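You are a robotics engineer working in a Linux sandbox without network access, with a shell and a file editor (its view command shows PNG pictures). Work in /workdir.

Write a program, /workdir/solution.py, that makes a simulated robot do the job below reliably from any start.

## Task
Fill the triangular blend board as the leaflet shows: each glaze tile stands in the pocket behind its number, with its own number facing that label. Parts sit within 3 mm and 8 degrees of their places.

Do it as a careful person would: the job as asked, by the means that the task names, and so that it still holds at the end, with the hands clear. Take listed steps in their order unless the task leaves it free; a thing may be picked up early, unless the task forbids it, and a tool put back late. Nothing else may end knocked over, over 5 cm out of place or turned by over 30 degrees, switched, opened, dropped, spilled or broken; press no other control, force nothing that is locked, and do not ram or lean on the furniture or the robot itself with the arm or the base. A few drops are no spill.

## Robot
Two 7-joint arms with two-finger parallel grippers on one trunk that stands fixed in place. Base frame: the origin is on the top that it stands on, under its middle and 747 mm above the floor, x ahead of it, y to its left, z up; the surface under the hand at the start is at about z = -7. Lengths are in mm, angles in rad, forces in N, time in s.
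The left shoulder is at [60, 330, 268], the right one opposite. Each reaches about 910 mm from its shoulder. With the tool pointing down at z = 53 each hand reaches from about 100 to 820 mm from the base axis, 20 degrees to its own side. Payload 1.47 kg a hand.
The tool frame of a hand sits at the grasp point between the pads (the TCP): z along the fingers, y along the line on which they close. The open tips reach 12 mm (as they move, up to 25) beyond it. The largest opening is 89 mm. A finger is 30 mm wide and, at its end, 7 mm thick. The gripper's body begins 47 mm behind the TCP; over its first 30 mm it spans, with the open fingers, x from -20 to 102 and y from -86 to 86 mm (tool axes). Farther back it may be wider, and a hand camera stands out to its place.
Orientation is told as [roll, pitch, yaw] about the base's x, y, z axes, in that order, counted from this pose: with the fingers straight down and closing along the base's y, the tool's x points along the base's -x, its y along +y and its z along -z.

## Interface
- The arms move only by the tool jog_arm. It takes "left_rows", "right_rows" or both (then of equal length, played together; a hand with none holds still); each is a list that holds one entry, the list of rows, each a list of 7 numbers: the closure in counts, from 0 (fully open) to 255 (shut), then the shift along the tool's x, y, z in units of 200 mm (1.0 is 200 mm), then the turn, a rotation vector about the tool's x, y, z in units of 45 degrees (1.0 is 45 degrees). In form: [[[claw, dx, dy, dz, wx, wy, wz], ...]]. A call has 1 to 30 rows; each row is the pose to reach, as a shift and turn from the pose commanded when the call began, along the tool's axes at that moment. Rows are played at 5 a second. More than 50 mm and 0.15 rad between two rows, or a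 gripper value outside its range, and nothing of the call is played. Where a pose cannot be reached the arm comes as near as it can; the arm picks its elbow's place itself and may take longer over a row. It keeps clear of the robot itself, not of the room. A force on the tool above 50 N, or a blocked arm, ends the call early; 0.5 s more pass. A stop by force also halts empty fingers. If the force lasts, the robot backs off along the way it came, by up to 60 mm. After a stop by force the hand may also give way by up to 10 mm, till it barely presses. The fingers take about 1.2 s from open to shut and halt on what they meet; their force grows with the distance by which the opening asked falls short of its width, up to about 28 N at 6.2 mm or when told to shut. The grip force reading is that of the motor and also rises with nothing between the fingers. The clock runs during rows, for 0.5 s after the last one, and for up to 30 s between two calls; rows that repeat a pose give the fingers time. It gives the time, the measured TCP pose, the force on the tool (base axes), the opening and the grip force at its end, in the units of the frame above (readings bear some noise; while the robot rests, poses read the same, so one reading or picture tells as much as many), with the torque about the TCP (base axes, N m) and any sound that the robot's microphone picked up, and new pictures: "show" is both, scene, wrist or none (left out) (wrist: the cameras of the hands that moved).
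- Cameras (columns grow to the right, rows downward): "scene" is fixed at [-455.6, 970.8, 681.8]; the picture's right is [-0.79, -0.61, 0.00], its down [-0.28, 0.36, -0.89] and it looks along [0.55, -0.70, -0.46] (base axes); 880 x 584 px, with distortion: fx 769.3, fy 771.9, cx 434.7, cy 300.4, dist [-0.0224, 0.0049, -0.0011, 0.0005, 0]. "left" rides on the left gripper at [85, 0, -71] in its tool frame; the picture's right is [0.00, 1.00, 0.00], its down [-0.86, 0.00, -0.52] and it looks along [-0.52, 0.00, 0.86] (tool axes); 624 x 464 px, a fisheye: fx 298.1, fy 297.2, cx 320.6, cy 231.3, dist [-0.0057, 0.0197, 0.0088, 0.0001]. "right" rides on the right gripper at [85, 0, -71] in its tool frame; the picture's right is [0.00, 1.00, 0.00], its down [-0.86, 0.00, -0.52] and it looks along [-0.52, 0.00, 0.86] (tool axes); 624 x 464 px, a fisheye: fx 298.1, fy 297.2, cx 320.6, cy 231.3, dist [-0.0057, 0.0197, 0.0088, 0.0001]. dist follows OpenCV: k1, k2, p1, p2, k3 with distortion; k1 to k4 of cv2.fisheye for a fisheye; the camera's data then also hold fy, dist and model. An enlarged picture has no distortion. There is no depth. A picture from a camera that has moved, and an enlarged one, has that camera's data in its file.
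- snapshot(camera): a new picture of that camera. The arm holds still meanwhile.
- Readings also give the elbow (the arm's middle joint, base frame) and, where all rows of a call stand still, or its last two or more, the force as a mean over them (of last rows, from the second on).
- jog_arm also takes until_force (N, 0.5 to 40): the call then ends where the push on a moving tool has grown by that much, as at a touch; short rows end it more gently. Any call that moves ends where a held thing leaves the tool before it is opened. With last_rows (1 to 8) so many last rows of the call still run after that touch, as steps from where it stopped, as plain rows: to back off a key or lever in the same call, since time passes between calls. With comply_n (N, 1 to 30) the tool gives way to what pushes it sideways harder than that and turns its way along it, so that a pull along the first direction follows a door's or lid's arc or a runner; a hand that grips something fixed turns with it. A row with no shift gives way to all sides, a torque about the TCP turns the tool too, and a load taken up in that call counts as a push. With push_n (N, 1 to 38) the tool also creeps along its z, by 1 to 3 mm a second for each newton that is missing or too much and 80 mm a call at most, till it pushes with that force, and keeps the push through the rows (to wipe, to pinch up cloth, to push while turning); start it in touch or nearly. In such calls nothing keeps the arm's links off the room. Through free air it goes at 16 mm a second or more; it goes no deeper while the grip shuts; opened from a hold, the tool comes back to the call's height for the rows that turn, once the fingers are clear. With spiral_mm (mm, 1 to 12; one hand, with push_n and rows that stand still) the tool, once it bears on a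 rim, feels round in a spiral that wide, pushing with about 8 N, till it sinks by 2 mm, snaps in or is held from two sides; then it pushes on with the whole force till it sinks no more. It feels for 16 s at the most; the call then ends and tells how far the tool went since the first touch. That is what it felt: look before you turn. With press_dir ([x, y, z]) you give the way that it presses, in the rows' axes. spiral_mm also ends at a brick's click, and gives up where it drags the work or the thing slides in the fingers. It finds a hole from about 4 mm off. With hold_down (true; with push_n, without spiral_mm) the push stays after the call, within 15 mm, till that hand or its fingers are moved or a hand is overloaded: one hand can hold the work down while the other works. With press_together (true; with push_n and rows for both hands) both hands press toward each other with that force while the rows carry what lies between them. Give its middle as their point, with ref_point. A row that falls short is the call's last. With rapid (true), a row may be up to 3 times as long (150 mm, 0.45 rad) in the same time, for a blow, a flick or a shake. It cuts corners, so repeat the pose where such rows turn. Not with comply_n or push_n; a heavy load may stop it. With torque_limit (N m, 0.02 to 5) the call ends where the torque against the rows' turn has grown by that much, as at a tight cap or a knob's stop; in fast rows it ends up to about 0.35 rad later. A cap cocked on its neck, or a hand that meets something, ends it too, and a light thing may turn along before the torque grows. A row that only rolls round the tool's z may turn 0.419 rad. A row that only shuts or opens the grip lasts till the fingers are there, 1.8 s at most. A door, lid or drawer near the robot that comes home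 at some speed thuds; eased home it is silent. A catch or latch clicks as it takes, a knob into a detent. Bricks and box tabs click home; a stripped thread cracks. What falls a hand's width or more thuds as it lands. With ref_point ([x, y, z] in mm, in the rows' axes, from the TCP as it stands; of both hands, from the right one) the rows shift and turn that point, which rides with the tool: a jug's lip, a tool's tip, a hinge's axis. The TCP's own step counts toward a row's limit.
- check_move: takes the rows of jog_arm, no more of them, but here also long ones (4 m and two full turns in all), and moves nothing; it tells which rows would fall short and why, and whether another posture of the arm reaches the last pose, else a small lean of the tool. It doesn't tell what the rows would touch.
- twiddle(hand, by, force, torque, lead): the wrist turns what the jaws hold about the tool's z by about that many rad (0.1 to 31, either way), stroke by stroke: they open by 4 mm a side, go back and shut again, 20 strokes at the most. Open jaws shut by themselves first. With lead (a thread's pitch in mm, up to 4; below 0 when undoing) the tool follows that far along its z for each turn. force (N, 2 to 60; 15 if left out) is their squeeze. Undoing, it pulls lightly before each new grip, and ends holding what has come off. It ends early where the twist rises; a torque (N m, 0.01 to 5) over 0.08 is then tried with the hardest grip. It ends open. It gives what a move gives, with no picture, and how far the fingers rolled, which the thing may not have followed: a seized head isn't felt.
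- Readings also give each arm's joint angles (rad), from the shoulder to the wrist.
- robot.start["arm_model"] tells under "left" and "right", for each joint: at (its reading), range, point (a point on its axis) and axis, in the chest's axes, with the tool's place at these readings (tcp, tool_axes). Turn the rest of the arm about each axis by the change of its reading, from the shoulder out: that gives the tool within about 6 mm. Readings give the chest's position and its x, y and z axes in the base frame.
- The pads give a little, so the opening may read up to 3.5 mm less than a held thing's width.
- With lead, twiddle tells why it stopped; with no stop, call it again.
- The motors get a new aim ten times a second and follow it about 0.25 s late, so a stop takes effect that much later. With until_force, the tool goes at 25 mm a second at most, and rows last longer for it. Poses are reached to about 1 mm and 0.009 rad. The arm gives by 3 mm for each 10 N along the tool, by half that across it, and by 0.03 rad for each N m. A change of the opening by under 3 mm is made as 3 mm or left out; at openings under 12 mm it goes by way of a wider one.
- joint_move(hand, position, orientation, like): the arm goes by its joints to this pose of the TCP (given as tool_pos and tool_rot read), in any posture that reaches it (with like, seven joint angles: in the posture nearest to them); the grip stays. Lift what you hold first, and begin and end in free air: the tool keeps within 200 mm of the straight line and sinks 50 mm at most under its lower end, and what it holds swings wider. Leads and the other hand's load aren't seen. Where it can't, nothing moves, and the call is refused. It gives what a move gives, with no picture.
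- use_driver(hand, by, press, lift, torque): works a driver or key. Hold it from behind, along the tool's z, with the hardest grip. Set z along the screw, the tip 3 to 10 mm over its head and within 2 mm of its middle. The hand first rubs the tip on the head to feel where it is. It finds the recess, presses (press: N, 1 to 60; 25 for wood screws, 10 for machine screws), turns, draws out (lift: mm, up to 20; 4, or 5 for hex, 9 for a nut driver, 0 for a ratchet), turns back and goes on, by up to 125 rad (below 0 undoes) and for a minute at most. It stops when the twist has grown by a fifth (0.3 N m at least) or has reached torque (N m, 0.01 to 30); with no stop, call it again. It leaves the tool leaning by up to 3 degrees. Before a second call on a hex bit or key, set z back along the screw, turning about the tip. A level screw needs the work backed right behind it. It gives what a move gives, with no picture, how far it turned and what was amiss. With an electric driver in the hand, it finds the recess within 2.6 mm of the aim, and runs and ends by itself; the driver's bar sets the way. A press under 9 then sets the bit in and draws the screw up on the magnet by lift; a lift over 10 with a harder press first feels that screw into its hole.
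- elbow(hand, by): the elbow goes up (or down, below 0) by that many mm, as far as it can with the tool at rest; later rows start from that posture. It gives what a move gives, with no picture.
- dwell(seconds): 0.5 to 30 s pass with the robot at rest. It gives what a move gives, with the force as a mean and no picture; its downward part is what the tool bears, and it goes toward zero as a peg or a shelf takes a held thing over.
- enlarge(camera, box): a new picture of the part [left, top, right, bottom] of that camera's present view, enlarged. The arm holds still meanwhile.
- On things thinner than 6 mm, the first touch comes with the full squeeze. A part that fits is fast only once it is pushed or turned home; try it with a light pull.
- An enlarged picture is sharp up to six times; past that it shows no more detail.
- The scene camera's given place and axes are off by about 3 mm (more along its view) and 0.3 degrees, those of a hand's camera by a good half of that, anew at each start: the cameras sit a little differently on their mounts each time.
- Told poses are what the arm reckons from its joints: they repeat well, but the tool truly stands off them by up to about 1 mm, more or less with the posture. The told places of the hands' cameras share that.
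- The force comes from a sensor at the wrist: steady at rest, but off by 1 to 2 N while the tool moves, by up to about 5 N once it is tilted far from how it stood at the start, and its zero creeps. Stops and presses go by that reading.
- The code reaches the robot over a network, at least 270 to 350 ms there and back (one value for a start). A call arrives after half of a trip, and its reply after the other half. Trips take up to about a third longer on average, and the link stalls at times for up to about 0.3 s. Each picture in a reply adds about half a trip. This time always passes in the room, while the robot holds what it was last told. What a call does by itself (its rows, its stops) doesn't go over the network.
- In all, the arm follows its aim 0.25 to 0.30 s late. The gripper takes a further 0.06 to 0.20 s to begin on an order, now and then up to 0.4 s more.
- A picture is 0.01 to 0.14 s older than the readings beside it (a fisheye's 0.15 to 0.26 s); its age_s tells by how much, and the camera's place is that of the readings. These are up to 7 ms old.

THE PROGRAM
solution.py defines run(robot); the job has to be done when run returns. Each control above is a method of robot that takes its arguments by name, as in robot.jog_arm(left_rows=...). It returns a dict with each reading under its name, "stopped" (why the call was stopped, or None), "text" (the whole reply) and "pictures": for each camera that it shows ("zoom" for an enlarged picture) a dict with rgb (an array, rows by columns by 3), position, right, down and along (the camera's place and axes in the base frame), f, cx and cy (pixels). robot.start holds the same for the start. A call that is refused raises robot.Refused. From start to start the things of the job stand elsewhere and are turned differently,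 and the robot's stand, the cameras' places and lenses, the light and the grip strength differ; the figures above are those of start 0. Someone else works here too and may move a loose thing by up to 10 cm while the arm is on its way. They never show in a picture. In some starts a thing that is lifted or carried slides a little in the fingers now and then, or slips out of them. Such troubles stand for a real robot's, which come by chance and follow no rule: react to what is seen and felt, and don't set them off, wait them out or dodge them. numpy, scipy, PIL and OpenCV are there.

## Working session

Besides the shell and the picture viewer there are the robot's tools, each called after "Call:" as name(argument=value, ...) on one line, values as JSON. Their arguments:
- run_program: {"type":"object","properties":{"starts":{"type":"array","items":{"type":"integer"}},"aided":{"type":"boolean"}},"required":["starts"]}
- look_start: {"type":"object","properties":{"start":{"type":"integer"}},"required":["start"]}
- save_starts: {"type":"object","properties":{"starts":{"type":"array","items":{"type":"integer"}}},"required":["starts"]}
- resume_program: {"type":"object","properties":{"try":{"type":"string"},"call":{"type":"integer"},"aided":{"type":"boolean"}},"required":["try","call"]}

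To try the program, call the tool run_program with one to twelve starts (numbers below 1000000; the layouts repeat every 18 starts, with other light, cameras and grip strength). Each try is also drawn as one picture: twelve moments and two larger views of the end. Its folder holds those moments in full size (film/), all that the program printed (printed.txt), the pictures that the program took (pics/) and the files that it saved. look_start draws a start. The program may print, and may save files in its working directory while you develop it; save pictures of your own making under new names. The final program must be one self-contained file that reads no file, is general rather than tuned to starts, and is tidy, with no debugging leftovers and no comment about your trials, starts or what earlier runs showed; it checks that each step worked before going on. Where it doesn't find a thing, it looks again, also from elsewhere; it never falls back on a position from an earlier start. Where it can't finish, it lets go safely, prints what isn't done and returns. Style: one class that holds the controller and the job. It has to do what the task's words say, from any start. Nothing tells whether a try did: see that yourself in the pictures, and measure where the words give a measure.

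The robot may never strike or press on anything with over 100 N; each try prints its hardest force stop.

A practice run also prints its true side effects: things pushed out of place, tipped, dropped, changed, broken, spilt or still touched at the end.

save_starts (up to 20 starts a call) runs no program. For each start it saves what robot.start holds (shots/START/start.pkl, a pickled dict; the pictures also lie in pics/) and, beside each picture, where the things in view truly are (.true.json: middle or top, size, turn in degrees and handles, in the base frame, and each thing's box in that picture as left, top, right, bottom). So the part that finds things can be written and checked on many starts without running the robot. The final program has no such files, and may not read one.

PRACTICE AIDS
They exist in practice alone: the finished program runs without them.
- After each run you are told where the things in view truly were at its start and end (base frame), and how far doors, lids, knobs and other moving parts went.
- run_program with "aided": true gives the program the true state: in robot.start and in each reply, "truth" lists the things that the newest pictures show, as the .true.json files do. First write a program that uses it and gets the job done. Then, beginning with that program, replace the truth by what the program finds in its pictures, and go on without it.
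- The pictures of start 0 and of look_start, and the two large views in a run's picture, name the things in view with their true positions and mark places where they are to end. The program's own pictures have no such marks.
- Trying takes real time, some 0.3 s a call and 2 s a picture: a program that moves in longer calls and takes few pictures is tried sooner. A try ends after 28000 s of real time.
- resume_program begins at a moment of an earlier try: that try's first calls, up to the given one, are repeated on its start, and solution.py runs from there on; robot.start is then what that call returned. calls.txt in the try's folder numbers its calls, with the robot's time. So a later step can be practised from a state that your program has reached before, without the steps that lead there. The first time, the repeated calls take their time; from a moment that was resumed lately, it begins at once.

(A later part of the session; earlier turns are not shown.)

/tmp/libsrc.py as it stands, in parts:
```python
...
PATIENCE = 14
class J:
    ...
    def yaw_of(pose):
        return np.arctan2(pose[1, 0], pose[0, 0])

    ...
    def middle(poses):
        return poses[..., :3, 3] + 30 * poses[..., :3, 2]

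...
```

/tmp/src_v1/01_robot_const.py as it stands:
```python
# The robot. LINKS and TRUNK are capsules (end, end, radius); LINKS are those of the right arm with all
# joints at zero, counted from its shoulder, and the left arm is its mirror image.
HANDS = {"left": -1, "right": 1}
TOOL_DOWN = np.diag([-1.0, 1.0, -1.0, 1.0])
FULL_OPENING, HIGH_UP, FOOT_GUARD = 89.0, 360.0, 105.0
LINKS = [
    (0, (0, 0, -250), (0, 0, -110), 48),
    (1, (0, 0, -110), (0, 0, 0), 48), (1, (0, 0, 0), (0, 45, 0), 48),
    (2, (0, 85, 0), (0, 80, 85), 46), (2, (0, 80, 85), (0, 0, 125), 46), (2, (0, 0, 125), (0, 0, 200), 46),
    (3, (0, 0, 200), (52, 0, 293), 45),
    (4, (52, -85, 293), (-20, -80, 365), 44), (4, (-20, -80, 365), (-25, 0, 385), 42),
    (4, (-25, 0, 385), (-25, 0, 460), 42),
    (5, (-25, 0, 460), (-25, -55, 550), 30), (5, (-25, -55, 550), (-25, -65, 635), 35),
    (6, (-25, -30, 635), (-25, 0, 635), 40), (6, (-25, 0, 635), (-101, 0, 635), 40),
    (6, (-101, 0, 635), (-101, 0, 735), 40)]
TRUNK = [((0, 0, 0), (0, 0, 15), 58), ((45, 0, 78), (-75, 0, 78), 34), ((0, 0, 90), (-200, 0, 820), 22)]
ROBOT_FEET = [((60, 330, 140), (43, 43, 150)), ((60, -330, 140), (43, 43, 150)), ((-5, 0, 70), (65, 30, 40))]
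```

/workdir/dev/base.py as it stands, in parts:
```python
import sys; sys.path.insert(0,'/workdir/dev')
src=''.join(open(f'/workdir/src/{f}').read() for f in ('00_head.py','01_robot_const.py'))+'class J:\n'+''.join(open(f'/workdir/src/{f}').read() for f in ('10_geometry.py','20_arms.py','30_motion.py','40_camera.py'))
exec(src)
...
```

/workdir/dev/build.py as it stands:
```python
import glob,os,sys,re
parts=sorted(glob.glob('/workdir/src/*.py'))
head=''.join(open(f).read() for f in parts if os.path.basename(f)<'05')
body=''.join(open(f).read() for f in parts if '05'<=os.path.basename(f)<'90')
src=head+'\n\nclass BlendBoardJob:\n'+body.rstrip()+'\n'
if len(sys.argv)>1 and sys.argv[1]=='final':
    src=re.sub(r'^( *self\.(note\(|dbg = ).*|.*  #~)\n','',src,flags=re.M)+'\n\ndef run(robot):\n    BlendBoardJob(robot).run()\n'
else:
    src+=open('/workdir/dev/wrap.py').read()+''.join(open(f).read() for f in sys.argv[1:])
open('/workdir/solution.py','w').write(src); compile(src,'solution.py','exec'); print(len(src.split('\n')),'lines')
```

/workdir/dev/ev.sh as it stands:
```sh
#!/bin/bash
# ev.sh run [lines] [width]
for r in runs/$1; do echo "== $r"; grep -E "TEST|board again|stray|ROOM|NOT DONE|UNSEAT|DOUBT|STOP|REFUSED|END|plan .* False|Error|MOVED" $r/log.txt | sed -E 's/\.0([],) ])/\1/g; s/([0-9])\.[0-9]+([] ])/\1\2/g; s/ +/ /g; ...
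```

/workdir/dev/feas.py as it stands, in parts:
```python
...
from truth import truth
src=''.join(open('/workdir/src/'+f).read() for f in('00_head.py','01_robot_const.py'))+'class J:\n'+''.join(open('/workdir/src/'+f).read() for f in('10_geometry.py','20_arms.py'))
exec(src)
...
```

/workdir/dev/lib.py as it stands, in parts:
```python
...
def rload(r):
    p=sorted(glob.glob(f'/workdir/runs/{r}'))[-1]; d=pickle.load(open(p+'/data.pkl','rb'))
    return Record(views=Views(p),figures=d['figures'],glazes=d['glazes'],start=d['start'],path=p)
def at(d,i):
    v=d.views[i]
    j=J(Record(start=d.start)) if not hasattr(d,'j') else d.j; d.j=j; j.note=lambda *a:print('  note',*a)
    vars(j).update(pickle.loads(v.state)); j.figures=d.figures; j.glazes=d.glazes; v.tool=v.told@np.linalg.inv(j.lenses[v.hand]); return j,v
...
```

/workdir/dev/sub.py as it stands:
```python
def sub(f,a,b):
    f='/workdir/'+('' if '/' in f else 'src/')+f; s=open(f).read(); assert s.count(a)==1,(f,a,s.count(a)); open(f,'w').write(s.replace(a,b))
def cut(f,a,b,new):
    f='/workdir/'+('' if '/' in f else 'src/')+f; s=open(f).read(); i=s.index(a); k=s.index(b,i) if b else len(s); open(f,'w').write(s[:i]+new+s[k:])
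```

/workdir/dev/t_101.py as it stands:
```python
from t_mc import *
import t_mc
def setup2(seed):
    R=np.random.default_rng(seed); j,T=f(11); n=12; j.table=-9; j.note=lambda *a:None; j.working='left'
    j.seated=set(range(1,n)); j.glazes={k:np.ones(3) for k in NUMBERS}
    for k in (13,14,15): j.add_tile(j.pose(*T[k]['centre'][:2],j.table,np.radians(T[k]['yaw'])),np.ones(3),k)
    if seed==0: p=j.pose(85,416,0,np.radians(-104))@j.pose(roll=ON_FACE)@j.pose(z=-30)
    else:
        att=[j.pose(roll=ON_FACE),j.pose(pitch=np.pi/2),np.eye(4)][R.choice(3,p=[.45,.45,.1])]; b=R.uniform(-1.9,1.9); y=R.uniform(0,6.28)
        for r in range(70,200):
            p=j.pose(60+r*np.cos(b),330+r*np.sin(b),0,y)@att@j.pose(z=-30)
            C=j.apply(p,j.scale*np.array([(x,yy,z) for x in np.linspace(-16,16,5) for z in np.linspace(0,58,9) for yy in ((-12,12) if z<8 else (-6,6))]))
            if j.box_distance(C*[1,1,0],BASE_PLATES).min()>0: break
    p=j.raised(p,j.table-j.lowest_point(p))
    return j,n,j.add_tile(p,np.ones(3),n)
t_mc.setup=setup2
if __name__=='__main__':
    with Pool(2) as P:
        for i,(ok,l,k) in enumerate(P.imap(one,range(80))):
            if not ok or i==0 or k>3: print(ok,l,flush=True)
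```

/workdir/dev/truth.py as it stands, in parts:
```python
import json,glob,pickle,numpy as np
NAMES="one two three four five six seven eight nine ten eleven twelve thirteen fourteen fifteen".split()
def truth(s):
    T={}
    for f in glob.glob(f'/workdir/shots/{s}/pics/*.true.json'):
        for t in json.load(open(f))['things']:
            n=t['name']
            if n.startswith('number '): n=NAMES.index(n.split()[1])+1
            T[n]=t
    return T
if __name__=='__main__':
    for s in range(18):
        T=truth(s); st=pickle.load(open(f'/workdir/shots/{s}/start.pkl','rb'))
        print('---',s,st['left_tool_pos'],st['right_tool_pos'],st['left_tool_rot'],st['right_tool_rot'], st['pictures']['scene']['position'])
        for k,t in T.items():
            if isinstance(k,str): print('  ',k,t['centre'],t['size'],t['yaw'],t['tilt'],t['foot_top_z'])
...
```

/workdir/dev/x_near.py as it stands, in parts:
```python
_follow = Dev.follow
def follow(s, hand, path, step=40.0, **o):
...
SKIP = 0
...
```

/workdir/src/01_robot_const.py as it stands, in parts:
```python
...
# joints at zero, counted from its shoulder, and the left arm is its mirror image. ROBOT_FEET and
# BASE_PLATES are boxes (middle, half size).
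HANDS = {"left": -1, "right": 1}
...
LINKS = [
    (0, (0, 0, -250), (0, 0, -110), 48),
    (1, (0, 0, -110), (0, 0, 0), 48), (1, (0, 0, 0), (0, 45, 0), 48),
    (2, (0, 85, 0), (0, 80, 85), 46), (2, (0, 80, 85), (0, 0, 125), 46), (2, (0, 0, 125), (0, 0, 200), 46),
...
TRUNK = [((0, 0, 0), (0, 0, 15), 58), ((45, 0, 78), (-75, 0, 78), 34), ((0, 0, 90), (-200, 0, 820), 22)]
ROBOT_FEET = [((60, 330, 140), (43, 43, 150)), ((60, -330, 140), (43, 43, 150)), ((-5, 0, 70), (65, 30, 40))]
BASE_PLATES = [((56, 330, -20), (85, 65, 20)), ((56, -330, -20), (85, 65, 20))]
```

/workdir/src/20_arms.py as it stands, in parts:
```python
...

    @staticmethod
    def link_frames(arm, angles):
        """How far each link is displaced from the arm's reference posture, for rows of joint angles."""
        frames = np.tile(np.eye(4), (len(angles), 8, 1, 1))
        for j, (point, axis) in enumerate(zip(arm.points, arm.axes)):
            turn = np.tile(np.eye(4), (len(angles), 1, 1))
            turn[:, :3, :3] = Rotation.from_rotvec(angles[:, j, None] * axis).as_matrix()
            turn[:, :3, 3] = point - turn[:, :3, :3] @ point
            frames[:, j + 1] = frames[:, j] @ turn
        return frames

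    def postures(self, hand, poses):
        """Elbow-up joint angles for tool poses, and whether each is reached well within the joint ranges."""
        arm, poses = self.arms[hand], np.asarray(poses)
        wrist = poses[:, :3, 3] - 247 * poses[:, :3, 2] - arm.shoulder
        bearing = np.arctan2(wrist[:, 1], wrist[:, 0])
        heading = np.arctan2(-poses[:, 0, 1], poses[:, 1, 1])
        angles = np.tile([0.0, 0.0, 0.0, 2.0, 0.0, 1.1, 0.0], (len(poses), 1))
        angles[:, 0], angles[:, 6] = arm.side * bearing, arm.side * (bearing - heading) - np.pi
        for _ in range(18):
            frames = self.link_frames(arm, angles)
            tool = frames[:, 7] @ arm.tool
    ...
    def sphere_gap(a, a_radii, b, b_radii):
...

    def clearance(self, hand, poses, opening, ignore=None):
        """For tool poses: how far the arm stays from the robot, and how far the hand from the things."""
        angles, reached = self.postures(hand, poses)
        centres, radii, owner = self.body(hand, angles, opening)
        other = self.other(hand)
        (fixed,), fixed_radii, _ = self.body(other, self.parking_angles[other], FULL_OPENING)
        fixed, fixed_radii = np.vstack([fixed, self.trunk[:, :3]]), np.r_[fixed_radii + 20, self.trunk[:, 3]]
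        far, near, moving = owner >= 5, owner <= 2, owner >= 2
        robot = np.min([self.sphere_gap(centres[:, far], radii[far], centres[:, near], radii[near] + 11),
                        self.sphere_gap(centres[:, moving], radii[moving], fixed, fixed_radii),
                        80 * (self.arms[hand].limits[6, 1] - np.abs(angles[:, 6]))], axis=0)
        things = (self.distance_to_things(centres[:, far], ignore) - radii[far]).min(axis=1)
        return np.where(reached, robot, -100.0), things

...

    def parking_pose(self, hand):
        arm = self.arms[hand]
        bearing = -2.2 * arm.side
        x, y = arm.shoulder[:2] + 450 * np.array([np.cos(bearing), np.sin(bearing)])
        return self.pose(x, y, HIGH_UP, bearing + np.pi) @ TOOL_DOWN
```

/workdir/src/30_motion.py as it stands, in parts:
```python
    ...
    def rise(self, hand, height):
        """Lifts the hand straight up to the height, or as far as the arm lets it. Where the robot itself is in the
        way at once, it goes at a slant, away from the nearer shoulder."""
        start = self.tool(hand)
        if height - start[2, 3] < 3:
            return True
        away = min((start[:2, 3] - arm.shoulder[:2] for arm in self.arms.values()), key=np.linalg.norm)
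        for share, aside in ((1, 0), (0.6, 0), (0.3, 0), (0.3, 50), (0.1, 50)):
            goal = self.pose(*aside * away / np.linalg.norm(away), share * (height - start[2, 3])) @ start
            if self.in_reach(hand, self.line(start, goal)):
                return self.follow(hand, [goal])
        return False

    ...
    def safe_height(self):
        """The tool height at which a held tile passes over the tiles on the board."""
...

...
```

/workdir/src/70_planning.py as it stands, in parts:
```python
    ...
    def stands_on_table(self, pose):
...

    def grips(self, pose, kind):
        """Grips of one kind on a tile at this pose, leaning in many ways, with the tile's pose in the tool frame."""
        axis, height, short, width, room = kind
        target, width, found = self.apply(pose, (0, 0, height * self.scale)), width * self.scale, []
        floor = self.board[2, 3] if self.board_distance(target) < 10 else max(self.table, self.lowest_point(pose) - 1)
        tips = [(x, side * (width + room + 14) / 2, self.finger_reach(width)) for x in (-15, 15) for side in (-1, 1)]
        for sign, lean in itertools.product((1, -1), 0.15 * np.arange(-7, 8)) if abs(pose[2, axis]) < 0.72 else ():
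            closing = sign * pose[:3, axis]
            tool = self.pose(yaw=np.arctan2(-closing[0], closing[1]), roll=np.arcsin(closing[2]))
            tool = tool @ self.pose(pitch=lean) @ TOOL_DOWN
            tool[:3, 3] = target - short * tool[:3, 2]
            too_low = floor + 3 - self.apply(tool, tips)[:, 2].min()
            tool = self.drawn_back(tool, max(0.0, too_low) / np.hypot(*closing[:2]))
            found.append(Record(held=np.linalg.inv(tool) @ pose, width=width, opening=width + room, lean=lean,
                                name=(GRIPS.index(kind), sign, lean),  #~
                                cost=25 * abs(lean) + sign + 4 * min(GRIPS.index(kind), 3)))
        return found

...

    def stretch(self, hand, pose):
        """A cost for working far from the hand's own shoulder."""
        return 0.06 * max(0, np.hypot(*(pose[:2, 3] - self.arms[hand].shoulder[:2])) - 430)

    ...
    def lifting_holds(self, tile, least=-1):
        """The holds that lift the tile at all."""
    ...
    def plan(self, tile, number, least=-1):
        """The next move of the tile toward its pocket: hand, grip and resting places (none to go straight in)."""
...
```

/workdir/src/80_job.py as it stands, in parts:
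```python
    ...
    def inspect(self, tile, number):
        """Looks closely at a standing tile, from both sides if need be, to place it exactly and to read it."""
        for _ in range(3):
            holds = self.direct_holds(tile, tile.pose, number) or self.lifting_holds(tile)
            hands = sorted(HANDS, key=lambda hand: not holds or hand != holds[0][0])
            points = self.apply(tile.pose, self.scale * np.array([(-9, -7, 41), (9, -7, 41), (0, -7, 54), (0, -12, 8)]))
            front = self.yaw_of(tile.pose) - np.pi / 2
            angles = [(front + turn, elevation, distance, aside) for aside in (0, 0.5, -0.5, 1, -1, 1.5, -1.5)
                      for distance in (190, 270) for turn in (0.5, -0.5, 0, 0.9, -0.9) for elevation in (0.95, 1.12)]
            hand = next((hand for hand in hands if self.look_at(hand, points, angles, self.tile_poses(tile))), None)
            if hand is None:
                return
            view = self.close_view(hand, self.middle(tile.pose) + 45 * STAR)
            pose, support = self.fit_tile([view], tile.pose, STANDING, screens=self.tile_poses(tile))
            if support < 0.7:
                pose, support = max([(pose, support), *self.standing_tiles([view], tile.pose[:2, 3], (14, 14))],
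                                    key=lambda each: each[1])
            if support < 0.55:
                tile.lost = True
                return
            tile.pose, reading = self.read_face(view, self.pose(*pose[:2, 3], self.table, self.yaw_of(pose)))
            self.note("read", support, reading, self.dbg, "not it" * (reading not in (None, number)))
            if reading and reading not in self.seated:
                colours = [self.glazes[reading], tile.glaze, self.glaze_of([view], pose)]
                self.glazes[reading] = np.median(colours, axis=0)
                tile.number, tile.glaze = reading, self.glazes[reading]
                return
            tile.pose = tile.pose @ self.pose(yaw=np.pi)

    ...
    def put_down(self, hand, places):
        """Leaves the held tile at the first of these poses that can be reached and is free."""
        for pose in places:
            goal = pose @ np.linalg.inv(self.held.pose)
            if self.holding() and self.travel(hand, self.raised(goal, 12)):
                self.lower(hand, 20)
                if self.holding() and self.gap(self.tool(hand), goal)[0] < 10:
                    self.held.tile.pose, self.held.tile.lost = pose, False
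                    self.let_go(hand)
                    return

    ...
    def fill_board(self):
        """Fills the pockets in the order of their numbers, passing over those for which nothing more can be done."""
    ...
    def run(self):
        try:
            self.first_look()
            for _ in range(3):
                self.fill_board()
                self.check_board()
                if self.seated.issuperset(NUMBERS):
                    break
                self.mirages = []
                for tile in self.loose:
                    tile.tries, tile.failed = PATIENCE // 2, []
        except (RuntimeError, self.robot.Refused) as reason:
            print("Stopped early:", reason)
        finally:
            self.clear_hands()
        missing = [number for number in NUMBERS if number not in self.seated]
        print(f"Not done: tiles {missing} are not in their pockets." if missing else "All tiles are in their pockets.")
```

```bash
cd /workdir && python3 dev/build.py final && cp -r src /tmp/src_v2 && cat dev/t_mc.py dev/lay.py && dev/ev.sh 025_start1 30 && dev/ev.sh 025_start7 30 && dev/ev.sh 025_start15 30
```

```text
1558 lines
from lay import *
from multiprocessing import Pool
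def setup(seed):
    R=np.random.default_rng(seed); j,T=f(seed%18); j.note=lambda *a:None; j.working='left'
    n=int(R.integers(1,16)); tiles=[Record(number=k,pose=j.pose(*T[k]['centre'][:2],j.table,np.radians(T[k]['yaw']))) for k in NUMBERS]; j.loose=[]; j.seated=set(range(1,n)); j.glazes={k:np.ones(3) for k in NUMBERS}
    for t in tiles[n:]: j.add_tile(t.pose,np.ones(3),t.number)
    a=tiles[n-1].pose[:3,3]; b=j.pocket(n)[:3,3]
    for _ in range(1000):
        c=a+(b-a)*(0 if R.random()<.6 else R.random())+R.normal(0,35,3)
        att=[j.pose(roll=ON_FACE),j.pose(pitch=np.pi/2),np.eye(4),j.pose(pitch=np.pi)][R.choice(4,p=[.42,.42,.13,.03])]
        p=j.pose(*c,R.uniform(0,6.28))@att@j.pose(z=-30); C=j.apply(p,j.scale*TILE_CORNERS); bd=j.board_distance(C)
        if bd.min()<0<bd.max()+3: continue
        p=j.raised(p,(j.table if bd.min()>0 else j.board[2,3])-j.lowest_point(p)); C=j.apply(p,j.scale*np.vstack([TILE_CORNERS,SLAB_POINTS]))
        if j.in_work_area(C).all() and all(j.tile_distance(q,C).min()>.5 and j.tile_distance(p,j.apply(q,j.scale*TILE_CORNERS)).min()>.5 for q in j.tile_poses()): break
    return j,n,j.add_tile(p,np.ones(3),n)
def one(seed):
    j,n,t=setup(seed); p=t.pose; L=[]; t0=time.time()
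    def move(tile,number,hand,grip,places):
        L.append(f"{tile.number}{hand[0]}{grip.name[0]}{'P' if not places else 'S' if places[0][2,2]>.9 else 'L'}")
        if places: tile.pose=j.raised(places[0],j.table-j.lowest_point(places[0]))
        else: j.forget(tile); j.seated.add(number)
    j.move=move
    for k in range(8):
        if n in j.seated or not j.step(n): break
    return n in j.seated,f"{seed} t{n} {j.middle(p).round()} {p[2,:3].round(1)} bd {j.board_distance(j.middle(p)):.0f} ld {j.leaflet_distance(j.middle(p)):.0f} {' '.join(L)} {time.time()-t0:.0f}s",len(L)
if __name__=='__main__':
    import collections; c=collections.Counter()
    with Pool(2) as P:
        for ok,l,k in P.imap(one,eval(sys.argv[1])):
            c[ok,k]+=1
            if not ok or k>4: print(ok,l,flush=True)
    print(sorted(c.items()))
import sys; sys.path.insert(0,'/workdir/dev')
from lib import *
from truth import truth
from multiprocessing import Pool
def f(s):
    T=truth(s)
    for p in glob.glob(f'/workdir/runs/*_start{s}/v/017.pkl'):
        for k,t in pickle.load(open(p,'rb'))['truth'].items(): T[NAMES.index(k.split()[1])+1 if k.startswith('number') else k]=t
    if 'blend board' not in T: return f'{s}: no board'
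    j=J(Record(start=pickle.load(open(f'/workdir/shots/{s}/start.pkl','rb')))); b=T['blend board']; j.scale=k=b['size'][0]/361.8; j.table=b['foot_top_z'][0]
    j.board=j.pose(*b['centre'][:2],j.table+28.5*k,np.radians(b['yaw']))@j.pose(y=3.5*k)
    j.leaflet=Record(pose=j.board@j.pose(0,136.5*k+30,-28.5*k,roll=-.47),left=-250,right=250)
    return j,T
    for n in range(1,16):
        t=tiles.get(n)
        for _ in range(4 if t else 0):
            p=j.plan(t,n)
            if p is None: out+=f'{n}:NONE '; break
            h,g,pl=p; j.working=h; m=j.margins(h,[e@np.linalg.inv(g.held) for e in (t.pose,pl[0] if pl else j.pocket(n))],g.opening,t)
            if pl or abs(g.lean)>.35 or m.min()<8: out+=f"{n}{'R' if pl else ''}:{h[0]}{g.name[0]}{g.lean:+.2f}({m[0]:.0f},{m[1]:.0f}) "
            if not pl: break
            t.pose=pl[0]
        if t: j.forget(t)
        j.seated.add(n)
    return out+f'{time.time()-t0:.0f}s'

== runs/025_start1
[122] TESTDROP
[139] stray [([93, -50, 29], 1.08), ([93, -50, 29], 1.08)] TRUE [('t2', [93, -50, 27], 0)]
[161] stray [([93, -50, 29], 1.06), ([93, -50, 29], 1.06)] TRUE [('t2', [93, -50, 27], 0)]
[183] stray [([93, -50, 29], 1.08), ([93, -50, 29], 1.08)] TRUE [('t2', [93, -50, 27], 0)]
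[205] stray [([93, -50, 28], 1.09), ([93, -50, 28], 1.1)] TRUE [('t2', [93, -50, 27], 0)]
[227] stray [([93, -50, 29], 1.06), ([93, -50, 29], 1.06)] TRUE [('t2', [93, -50, 27], 0)]
[249] stray [([93, -50, 28], 1.03), ([93, -50, 28], 1.03)] TRUE [('t2', [93, -50, 27], 0)]
[271] stray [([93, -50, 28], 1.03), ([93, -50, 28], 1.03)] TRUE [('t2', [93, -50, 27], 0)]
[293] stray [([93, -50, 29], 1.1), ([93, -50, 29], 1.1)] TRUE [('t2', [93, -50, 27], 0)]
[315] stray [([93, -50, 28], 1.09), ([93, -50, 28], 1.09)] TRUE [('t2', [93, -50, 27], 0)]
[337] stray [([93, -50, 28], 1.07), ([93, -50, 28], 1.07)] TRUE [('t2', [93, -50, 27], 0)]
[359] stray [([93, -50, 29], 1.07), ([93, -50, 29], 1.07)] TRUE [('t2', [93, -50, 27], 0)]
[381] stray [([93, -50, 29], 1.06), ([93, -50, 29], 1.06)] TRUE [('t2', [93, -50, 27], 0)]
[403] stray [([93, -50, 29], 1.1), ([93, -50, 29], 1.1)] TRUE [('t2', [93, -50, 27], 0)]
[458] NOT DONE 2
[492] TESTDROP
[508] stray [([137, 85, 8], 0.93), ([137, 85, 8], 0.91)] TRUE [('t4', [137, 84, 7], 97)]
[508] plan 4 None False right 1 1 -0 [121 59 12] -0 [ 170. -119 -0]
[821] stray [([93, -50, 29], 1.09), ([93, -50, 29], 1.09)] TRUE [('t2', [93, -50, 27], 0)]
[843] stray [([93, -50, 29], 1.09), ([93, -50, 29], 1.08)] TRUE [('t2', [93, -50, 27], 0)]
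[865] stray [([93, -50, 29], 1.09), ([93, -50, 29], 1.09)] TRUE [('t2', [93, -50, 27], 0)]
[887] stray [([93, -50, 29], 1.08), ([93, -50, 29], 1.09)] TRUE [('t2', [93, -50, 27], 0)]
[909] stray [([93, -50, 29], 1.05), ([93, -50, 29], 1.05)] TRUE [('t2', [93, -50, 27], 0)]
[931] stray [([93, -50, 29], 1.07), ([93, -50, 29], 1.07)] TRUE [('t2', [93, -50, 27], 0)]
[953] stray [([93, -50, 29], 1.09), ([93, -50, 29], 1.09)] TRUE [('t2', [93, -50, 27], 0)]
[953] NOT DONE 2
[991] stray [([93, -50, 29], 1.05), ([93, -50, 29], 1.04)] TRUE [('t2', [93, -50, 27], 0)]
[1013] stray [([93, -50, 29], 1.06), ([93, -50, 29], 1.06)] TRUE [('t2', [93, -50, 27], 0)]
[1035] stray [([93, -50, 29], 1.11), ([93, -50, 29], 1.11)] TRUE [('t2', [93, -50, 27], 0)]
[1057] stray [([93, -50, 28], 1.07), ([93, -50, 28], 1.07)] TRUE [('t2', [93, -50, 27], 0)]
== runs/025_start7
[169] TESTDROP
[185] stray [([45, -73, 8], 0.92)] TRUE [('t4', [45, -73, 7], 97)]
[185] plan 4 None False left 7 1 0 [ 74 -66 12] -0 [138 95 12]
[199] plan 4 None False right 3 1 0 [138 95 12] -0 [ 210. -172 -1]
[269] TESTDROP
[285] stray [([156, 308, 13], 0.88)] TRUE [('t5', [155, 308, 13], 91)]
[285] plan 5 None False left 6 1 -0 [164 336 14] -0 [425 265 15]
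[298] ROOM None [164 336 14]
[298] plan 5 None False left 2 -1 -0 [164 336 14] -0 [150. 68 -1]
[309] ROOM None [164 336 14]
[309] plan 5 None False left 2 1 0 [164 336 14] -0 [450. 248 -1]
[320] ROOM None [164 336 14]
[320] plan 5 None False right 2 1 0 [164 336 14] -0 [150. 68 -1]
[332] REFUSED joint_move it found no way there; nothing moved
[332] ROOM None [164 336 14]
[332] plan 5 None False right 7 1 -0 [164 336 14] -0 [137 95 15]
[340] REFUSED joint_move it found no way there; nothing moved
[340] ROOM None [164 336 14]
[340] plan 5 None False right 7 -1 0 [164 336 14] -0 [137 95 15]
[348] REFUSED joint_move it found no way there; nothing moved
[348] ROOM None [164 336 14]
[348] plan 5 None False left 6 -1 0 [164 336 14] -0 [425 265 15]
[363] ROOM None [164 336 14]
[428] NOT DONE 5
[694] plan 5 None False left 6 1 -0 [164 336 14] -0 [ 362 -104 15]
[707] ROOM None [164 336 14]
[707] plan 5 None False left 2 -1 -0 [164 336 14] -0 [390. -92 -1]
[718] ROOM None [164 336 14]
[718] plan 5 None False left 2 1 0 [164 336 14] -0 [390. -92 -1]
[729] ROOM None [164 336 14]
== runs/025_start15
[204] plan 5 5 False left 1 -1 -0 [179 283 -2] 1 [170. -46 -2]
[215] TESTDROP
[231] stray [([143, 236, 13], 0.98)] TRUE [('t5', [142, 236, 12], 91)]
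[231] plan 5 None False left 4 -1 -0 [150 265 13] -0 [170. -46 -2]
[452] plan 12 12 False left 1 1 -0 [175 418 -2] 1 [170. -46 -2]
[465] TESTDROP
[478] stray [([99, 443, 13], 1.02), ([99, 443, 13], 1.01)] TRUE [('t12', [98, 443, 12], 91)]
[478] plan 12 None False left 0 1 -0 [119 421 14] -0 [170. -46 -2]
[564] TESTDROP
[580] stray [([144, -277, 14], 1.03), ([144, -277, 14], 1.03)] TRUE [('t14', [144, -276, 12], 91)]
[580] plan 14 None False right 0 -1 0 [ 157 -303 14] -0 [ 150. -126 -2]
[593] plan 14 None False right 0 1 -0 [ 157 -303 14] -0 [170. -46 -2]
[604] plan 14 None False right 2 1 -0 [ 157 -303 14] -0 [170. -46 -2]
[615] plan 14 None False right 2 -1 0 [ 157 -303 14] -0 [ 150. -126 -2]
[626] plan 14 None False left 2 -1 0 [ 157 -303 14] -0 [170. -46 -2]
[641] plan 14 None False left 0 -1 1 [ 157 -303 14] -0 [170. -46 -2]
[649] REFUSED joint_move it found no way there; nothing moved
[649] plan 14 None False left 2 1 -0 [ 157 -303 14] -0 [170. -46 -2]
[657] REFUSED joint_move it found no way there; nothing moved
[657] plan 14 None False right 7 -1 -0 [ 157 -303 14] -0 [125 35 14]
[672] plan 14 None False left 7 -1 -0 [ 157 -303 14] -0 [152 -22 14]
[684] REFUSED joint_move it found no way there; nothing moved
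[684] plan 14 None False left 7 -1 -0 [ 157 -303 14] -0 [142 -34 14]
[692] REFUSED joint_move it found no way there; nothing moved
[692] plan 14 None False left 7 1 0 [ 157 -303 14] -0 [157 -74 14]
[700] REFUSED joint_move it found no way there; nothing moved
[700] ROOM None [ 157 -303 14]
[700] plan 14 None False right 4 -1 0 [ 157 -303 14] -0 [ 150. -126 -2]
[718] NOT DONE 14
[755] plan 14 None False right 0 -1 0 [ 157 -303 14] -0 [ 430. -166 -2]
```

```bash
cd /workdir/dev && python3 - <<'E'
from sub import *
sub('01_robot_const.py','((-5, 0, 70), (65, 30, 40))','((-2, 0, 72), (84, 33, 43))')
sub('01_robot_const.py','    (0, (0, 0, -250), (0, 0, -110), 48),\n','    (0, (0, 0, -250), (0, 0, -110), 50), (0, (17, 0, -206), (17, 0, -204), 58),\n')
sub('20_arms.py','''    def parking_pose(self, hand):''','''    def from_shoulder(self, poses):
        """The level direction in which poses lie from the nearer shoulder, and how far."""
        left, right = (self.arms[hand].shoulder for hand in HANDS)
        way = (poses[..., :3, 3] - np.where(poses[..., 1:2, 3] > 0, left, right)) * (1, 1, 0)
        distance = np.linalg.norm(way, axis=-1, keepdims=True)
        return way / distance, distance

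    def parking_pose(self, hand):''')
sub('30_motion.py','''        away = min((start[:2, 3] - arm.shoulder[:2] for arm in self.arms.values()), key=np.linalg.norm)
''','''        away, _ = self.from_shoulder(start)
''')
sub('30_motion.py','self.pose(*aside * away / np.linalg.norm(away), share','self.pose(*aside * away[:2], share')
cut('70_planning.py','''    @staticmethod
    def drawn_back''','''    def stretch''','''    @staticmethod
    def slid(tools, way, by):
        """Tool poses, moved as nearly that way as they can be without a finger sweeping through what is between them."""
        way, moved = way - (way * tools[..., :3, 1]).sum(axis=-1, keepdims=True) * tools[..., :3, 1], tools.copy()
        moved[..., :3, 3] += by * way / np.linalg.norm(way, axis=-1, keepdims=True)
        return moved

    def drawn_back(self, tools, by):
        """Tool poses on the way in to a grip: above it and, close to an arm's bulging foot, also farther from that."""
        away, distance = self.from_shoulder(tools)
        return self.slid(tools, (0, 0, 1) + away * np.clip((130 - distance) / 30, 0, 1), by)

    def margins(self, hand, poses, opening, ignore):
        """For tool poses and the way up from them: how much room is to spare toward the robot and the things."""
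        poses = np.asarray(poses)
        above = self.drawn_back(poses, 48)
        above[:, 2, 3] = self.safe_height()
        robot, things = self.clearance(hand, np.vstack([poses, self.drawn_back(poses, 35), above]), opening, ignore)
        return np.c_[robot - 4, 2 * (things - 3)].reshape(3, -1, 2).min(axis=0)

''')
sub('70_planning.py','tool = self.drawn_back(tool, max(0.0, too_low) / np.hypot(*closing[:2]))','tool = self.slid(tool, (0, 0, 1), max(0.0, too_low) / np.hypot(*closing[:2]))')
sub('80_job.py','''            front = self.yaw_of(tile.pose) - np.pi / 2
            angles = [(front + turn, elevation, distance, aside) for aside in (0, 0.5, -0.5, 1, -1, 1.5, -1.5)
                      for distance in (190, 270) for turn in (0.5, -0.5, 0, 0.9, -0.9) for elevation in (0.95, 1.12)]
''','''            azimuths = self.yaw_of(tile.pose) - np.pi / 2 + np.roll((0.5, -0.5, 0, 0.9, -0.9), 1 - tile.tries)
            angles = [(azimuth, elevation, distance, aside) for aside in (0, 0.5, -0.5, 1, -1, 1.5, -1.5)
                      for distance in (190, 270) for azimuth in azimuths for elevation in (0.95, 1.12)]
''')
sub('80_job.py','''        for pose in places:
            goal = pose @ np.linalg.inv(self.held.pose)
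''','''        tile = self.held.tile
        for pose in places:
            goal = pose @ np.linalg.inv(self.held.pose)
''')
sub('80_job.py','''                    self.held.tile.pose, self.held.tile.lost = pose, False
''','''                    if self.stands_on_table(pose) and not self.stands_on_table(tile.pose):
                        tile.tries = min(tile.tries, PATIENCE // 2)
                    tile.pose, tile.lost = pose, False
''')
sub('80_job.py','''            for _ in range(3):
                self.fill_board()''','''            for afresh in (False, True, False, True):
                self.fill_board()''')
sub('80_job.py','tile.tries, tile.failed = PATIENCE // 2, []','tile.tries, tile.failed = PATIENCE // 2, [] if afresh else tile.failed')
E
cat > t_near3.py <<'E'
from lib import *
for r,i in (('025_start7',54),('025_start15',107),('025_start1',40)):
    d=rload(r)
    for k in range(i-3,i+6):
        j,v=at(d,k); fall=[t for t in j.loose if t.pose[2,2]<.9 and not t.lost]
        if fall: break
    print(r,k,v.kind,v.number,[j.middle(t.pose) for t in fall])
    for t in fall:
        t.failed=[]
        for h,g in j.lifting_holds(t,-12)[:8]:
            print('  ',h,g.name,j.margins(h,[t.pose@np.linalg.inv(g.held)],g.opening,t))
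        p=j.plan(t,v.number); print(p and (p[0],p[1].name,p[2][0][:3,3]))
E
python3 t_near3.py; python3 t_foot2.py; time python3 t_plan.py
```

```text
025_start7 54 inspect 5 [array([155.79, 308.03,  13.49])]
   right (7, 1, np.float64(-0.44999999999999996)) [[3.61 6.69]]
   right (7, -1, np.float64(0.75)) [[0.01 6.47]]
   right (7, 1, np.float64(-0.3)) [[-1.54  6.3 ]]
   right (7, -1, np.float64(0.8999999999999999)) [[1.9 5.8]]
   right (7, -1, np.float64(1.05)) [[ 2.33 -3.79]]
   left (6, -1, np.float64(0.75)) [[-8.57  1.93]]
   left (6, 1, np.float64(-0.75)) [[-8.57  1.93]]
('right', (7, 1, np.float64(-0.44999999999999996)), array([137.95,  95.52,  15.21]))
025_start15 107 inspect 14 [array([ 143.97, -276.78,   14.03])]
   right (7, -1, np.float64(-0.6)) [[6.82 6.62]]
   right (7, -1, np.float64(-0.75)) [[6.17 1.28]]
   right (2, -1, np.float64(0.75)) [[-0.56  0.05]]
   right (2, 1, np.float64(-0.75)) [[-0.56  0.05]]
   left (7, -1, np.float64(-0.3)) [[-1.26  6.2 ]]
   left (7, -1, np.float64(-0.44999999999999996)) [[-1.23  6.6 ]]
   left (7, -1, np.float64(-0.6)) [[-2.17  6.66]]
   left (7, 1, np.float64(0.75)) [[-2.79  6.28]]
('right', (2, -1, np.float64(0.75)), array([ 150.  , -126.68,   -2.31]))
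025_start1 45 views_around 2 []
present model margins at boundary [-16.57  -8.17  -2.06   0.63   4.04  11.82  16.02] 187 634
0: 7:l0-0.45(34,8) 14:r0+0.60(7,3) 2s
1: 2:l0+0.75(5,30) 2s
2: 2:l0+0.60(21,25) 5:l0+0.45(22,5) 12:l0+0.45(26,5) 2s
3: 5R:l1-0.45(15,39) 7:l0-0.45(18,8) 10:r0+0.00(7,20) 12R:l2+0.60(-1,24) 14:r0-0.45(32,8) 4s
4: 7:l0-0.45(20,27) 2s
5: 7R:l1-0.45(18,47) 11R:r1-0.30(17,20) 12R:l0-0.45(12,14) 5s
6: 6R:r2+0.00(15,56) 14R:r0-0.15(44,39) 15:r0-0.45(19,27) 4s
7: 5:l0+0.60(19,5) 2s
8: 2s
9: 5R:l1-0.45(9,42) 7:r0-0.15(8,12) 9:l0+0.30(6,8) 3s
10: 4:l0-0.30(6,10) 2s
11: 2R:r1-0.45(20,47) 5:l0-0.45(19,6) 12:l0-0.45(16,6) 3s
12: 2:r0+0.45(25,30) 12:l0-0.45(34,7) 2s
13: 7R:r1-0.15(1,47) 10:r0-0.45(39,26) 14R:r0-0.45(39,39) 14:r0+0.60(12,1) 15:r0-0.60(37,10) 4s
14: 5R:l1-0.30(46,47) 5:r0-0.15(6,13) 3s
15: 5R:l1-0.45(18,16) 12R:l1-0.30(44,54) 14:r0-0.60(13,4) 4s
16: 12:l0-0.60(48,6) 2s
17: 4:r0+0.60(4,22) 5R:l1-0.45(10,51) 3s
real	0m29.705s
user	0m50.652s
sys	0m3.284s
```

```bash
cd /workdir && rm -rf /tmp/src_v3 && cp -r src /tmp/src_v3 && cp /tmp/src_v1/* src/ && cd dev && python3 t_plan.py; cp /tmp/src_v3/* ../src/; python3 -c "
from t_mc2 import *
print(N)"
```

```text
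0: 7:l0+0.75(21,32) 14:l0+0.15(6,15) 2s
1: 2:l0+0.75(5,30) 2s
2: 5:l0+0.45(22,5) 12:l0+0.45(26,5) 2s
3: 5:l0+0.60(14,5) 7:l0-0.45(28,8) 10:r0+0.00(7,20) 12R:l2+0.60(1,24) 14:r0-0.45(47,8) 3s
4: 7:l0-0.45(20,27) 2s
5: 7:r0-0.30(5,10) 11R:r1-0.30(17,20) 12R:l0-0.45(24,14) 4s
6: 6R:r2+0.00(15,56) 14R:r0-0.15(44,39) 15:r0-0.45(19,27) 4s
7: 5:l0+0.60(19,5) 2s
8: 2s
9: 5R:l1-0.45(13,42) 9:l0+0.30(6,8) 3s
10: 4:l0-0.30(6,10) 2s
11: 2:r0+0.75(5,28) 5:l0-0.45(19,6) 12:l0-0.45(33,6) 2s
12: 12:l0-0.45(44,7) 2s
13: 7R:r1-0.15(1,47) 10:r0-0.45(39,26) 14R:r0-0.45(39,39) 14:r0+0.60(12,1) 15:r0-0.60(37,22) 4s
14: 5:r0+0.00(8,18) 2s
15: 5R:l1-0.45(44,16) 12R:l1-0.30(47,54) 14:r0-0.60(34,4) 4s
16: 12:l0-0.60(48,6) 2s
17: 4:r0-0.60(20,31) 5R:l1-0.45(24,51) 3s
[(0, 2, 140), (1, 2, 126), (1, 4, 142), (3, 5, 132), (3, 7, 118), (3, 12, 98), (5, 2, 145), (5, 7, 133), (5, 12, 116), (7, 4, 127), (7, 5, 150), (9, 5, 110), (9, 7, 123), (10, 4, 128), (10, 14, 126), (11, 2, 125), (11, 5, 144), (11, 12, 124), (12, 12, 141), (13, 7, 97), (13, 12, 141), (15, 5, 128), (15, 12, 145), (15, 14, 142), (17, 4, 131), (17, 5, 118)]
```

```bash
cd /workdir/dev && python3 - <<'E'
from sub import *
sub('01_robot_const.py','    (0, (0, 0, -250), (0, 0, -110), 50), (0, (17, 0, -206), (17, 0, -204), 58),\n','    (0, (0, 0, -250), (0, 0, -110), 48),\n')
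sub('01_robot_const.py','''# BASE_PLATES are boxes (middle, half size).''','''# BASE_PLATES are boxes (middle, half size), and the grippers keep out of the spheres FOOT_BULGES.''')
sub('01_robot_const.py','''BASE_PLATES = [((56, 330, -20), (85, 65, 20)), ((56, -330, -20), (85, 65, 20))]
''','''BASE_PLATES = [((56, 330, -20), (85, 65, 20)), ((56, -330, -20), (85, 65, 20))]
FOOT_BULGES = np.array([(77, 330, 63), (77, -330, 63)]), np.array([69, 69])
''')
sub('20_arms.py','''                        self.sphere_gap(centres[:, moving], radii[moving], fixed, fixed_radii),
''','''                        self.sphere_gap(centres[:, moving], radii[moving], fixed, fixed_radii),
                        self.sphere_gap(centres[:, gripper], radii[gripper], *FOOT_BULGES),
''')
sub('20_arms.py','far, near, moving = owner >= 5, owner <= 2, owner >= 2','far, near, moving, gripper = owner >= 5, owner <= 2, owner >= 2, np.flatnonzero(owner == 7)[:-2]')
E
python3 t_near3.py; python3 t_foot2.py; time python3 t_plan.py
```

```text
025_start7 54 inspect 5 [array([155.79, 308.03,  13.49])]
   right (7, 1, np.float64(-0.44999999999999996)) [[13.04  6.69]]
   right (7, 1, np.float64(-0.3)) [[7.93 6.3 ]]
   right (7, -1, np.float64(0.8999999999999999)) [[11.34  5.8 ]]
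   right (7, -1, np.float64(0.75)) [[2.01 6.47]]
   right (7, 1, np.float64(-0.15)) [[-3.7   5.58]]
   right (7, -1, np.float64(1.05)) [[11.75 -3.79]]
   left (6, -1, np.float64(0.75)) [[-8.43  1.93]]
   left (6, 1, np.float64(-0.75)) [[-8.43  1.93]]
('right', (7, 1, np.float64(-0.44999999999999996)), array([137.95,  95.52,  15.21]))
025_start15 107 inspect 14 [array([ 143.97, -276.78,   14.03])]
   right (7, -1, np.float64(-0.6)) [[7.3  6.62]]
   left (7, -1, np.float64(-0.3)) [[7.96 6.2 ]]
   right (7, -1, np.float64(-0.75)) [[6.62 1.28]]
   left (7, -1, np.float64(-0.44999999999999996)) [[8.17 6.6 ]]
   left (7, -1, np.float64(-0.6)) [[7.31 6.66]]
   right (2, -1, np.float64(0.75)) [[-0.69  0.05]]
   right (2, 1, np.float64(-0.75)) [[-0.69  0.05]]
   left (7, 1, np.float64(0.75)) [[4.49 6.28]]
('right', (2, -1, np.float64(0.75)), array([ 150.  , -126.68,   -2.31]))
025_start1 45 views_around 2 []
present model margins at boundary [-16.51  -8.    -1.86   1.08   4.66  13.4   18.02] 187 634
0: 7:l0-0.45(34,8) 14:l0+0.30(4,12) 2s
1: 2:l0+0.75(5,30) 2s
2: 5:l0+0.45(22,5) 12:l0+0.45(26,5) 2s
3: 5R:l1-0.45(15,39) 10:r0+0.00(7,20) 12R:l2+0.60(-1,24) 14:r0-0.45(32,8) 4s
4: 7:l0-0.45(20,27) 2s
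5: 7:r0-0.45(6,6) 11R:r1-0.30(17,20) 12R:l0-0.45(12,14) 4s
6: 6R:r2+0.00(15,56) 14R:r0-0.15(44,39) 15:r0-0.45(19,27) 4s
7: 5:l0+0.60(19,5) 2s
8: 2s
9: 5R:l1-0.45(9,42) 9:l0+0.30(6,8) 3s
10: 4:l0-0.30(6,10) 2s
11: 2R:r1-0.45(20,47) 5:l0-0.45(19,6) 12:l0-0.45(16,6) 3s
12: 2:r0+0.45(25,30) 12:l0-0.45(34,7) 2s
13: 7R:r1-0.15(1,47) 10:r0-0.45(39,26) 14R:r0-0.45(39,39) 14:r0+0.60(12,1) 15:r0-0.60(37,10) 4s
14: 5R:l1-0.30(46,47) 5:r0-0.15(6,13) 3s
15: 5R:l1-0.45(18,16) 12R:l1-0.30(44,54) 14:r0-0.60(13,4) 4s
16: 12:l0-0.60(48,6) 2s
17: 4:r0+0.60(5,22) 5R:l1-0.45(11,51) 3s
real	0m28.793s
user	0m49.777s
sys	0m3.475s
```

```bash
cd /workdir/dev && python3 - <<'E'
from sub import *
sub('01_robot_const.py','np.array([69, 69])','np.array([64, 64])')
E
python3 t_near3.py; time python3 t_plan.py; time python3 t_101.py
```

```text
025_start7 54 inspect 5 [array([155.79, 308.03,  13.49])]
   right (7, 1, np.float64(-0.3)) [[12.93  6.3 ]]
   right (7, 1, np.float64(-0.44999999999999996)) [[15.99  6.69]]
   right (7, 1, np.float64(-0.15)) [[1.3  5.58]]
   right (7, -1, np.float64(0.8999999999999999)) [[16.34  5.8 ]]
   right (7, -1, np.float64(0.75)) [[2.01 6.47]]
   left (6, -1, np.float64(0.75)) [[-3.43  1.93]]
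   left (6, 1, np.float64(-0.75)) [[-3.43  1.93]]
   right (7, -1, np.float64(1.05)) [[16.75 -3.79]]
('right', (7, 1, np.float64(-0.3)), array([137.95,  95.52,  15.21]))
025_start15 107 inspect 14 [array([ 143.97, -276.78,   14.03])]
   right (7, -1, np.float64(-0.6)) [[12.3   6.62]]
   left (7, -1, np.float64(-0.3)) [[12.96  6.2 ]]
   right (7, -1, np.float64(-0.75)) [[11.62  1.28]]
   left (7, -1, np.float64(-0.44999999999999996)) [[13.17  6.6 ]]
   left (7, -1, np.float64(-0.6)) [[12.31  6.66]]
   right (2, -1, np.float64(0.75)) [[3.39 0.05]]
   left (7, -1, np.float64(-0.15)) [[1.26 5.51]]
   right (2, 1, np.float64(-0.75)) [[4.31 0.05]]
('right', (2, -1, np.float64(0.75)), array([ 150.  , -126.68,   -2.31]))
025_start1 45 views_around 2 []
0: 7:l0+0.75(20,32) 14:l0+0.15(6,15) 2s
1: 2:l0+0.75(5,30) 2s
2: 5:l0+0.45(22,5) 12:l0+0.45(26,5) 2s
3: 5R:l1-0.45(15,39) 7:l0-0.45(24,8) 10:r0+0.00(7,20) 12R:l0-0.60(1,17) 14:r0-0.45(37,8) 4s
4: 7:l0-0.45(20,27) 2s
5: 7:r0-0.30(5,10) 11R:r1-0.30(17,20) 12R:l0-0.45(17,14) 4s
6: 6R:r2+0.00(15,56) 14R:r0-0.15(44,39) 15:r0-0.45(19,27) 4s
7: 5:l0+0.60(19,5) 2s
8: 2s
9: 5R:l1-0.45(14,42) 9:l0+0.30(6,8) 3s
10: 4:l0-0.30(6,10) 2s
11: 2R:r1-0.45(25,47) 5:l0-0.45(19,6) 12:l0-0.45(21,6) 3s
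12: 12:l0-0.45(39,7) 2s
13: 7R:r1-0.15(1,47) 10:r0-0.45(39,26) 14R:r0-0.45(39,39) 14:r0+0.60(12,1) 15:r0-0.60(37,15) 4s
14: 5:r0+0.00(5,18) 2s
15: 5R:l1-0.45(23,16) 12R:l1-0.30(47,54) 14:r0-0.60(18,4) 4s
16: 12:l0-0.60(48,6) 2s
17: 4:r0+0.60(10,22) 5R:l1-0.45(16,51) 3s
True 0 t12 [ 85. 416.   0.] [ 0.   1.  -0.1] bd 195 ld 406 12l7L 12l3S 12l0P 3s
real	0m29.120s
user	0m50.076s
sys	0m3.088s

real	1m7.937s
user	2m0.133s
sys	0m12.092s
```

```bash
cd /workdir/dev && time timeout 560 python3 t_mc2.py "range(260)" | tail -n +2
```

```text
[((True, 1), 24), ((True, 2), 92), ((True, 3), 138), ((True, 4), 6)]
real	3m5.844s
user	5m29.706s
sys	0m24.571s
```

```bash
cd /workdir && python3 dev/build.py dev/x_near.py
```

```text
1696 lines
```

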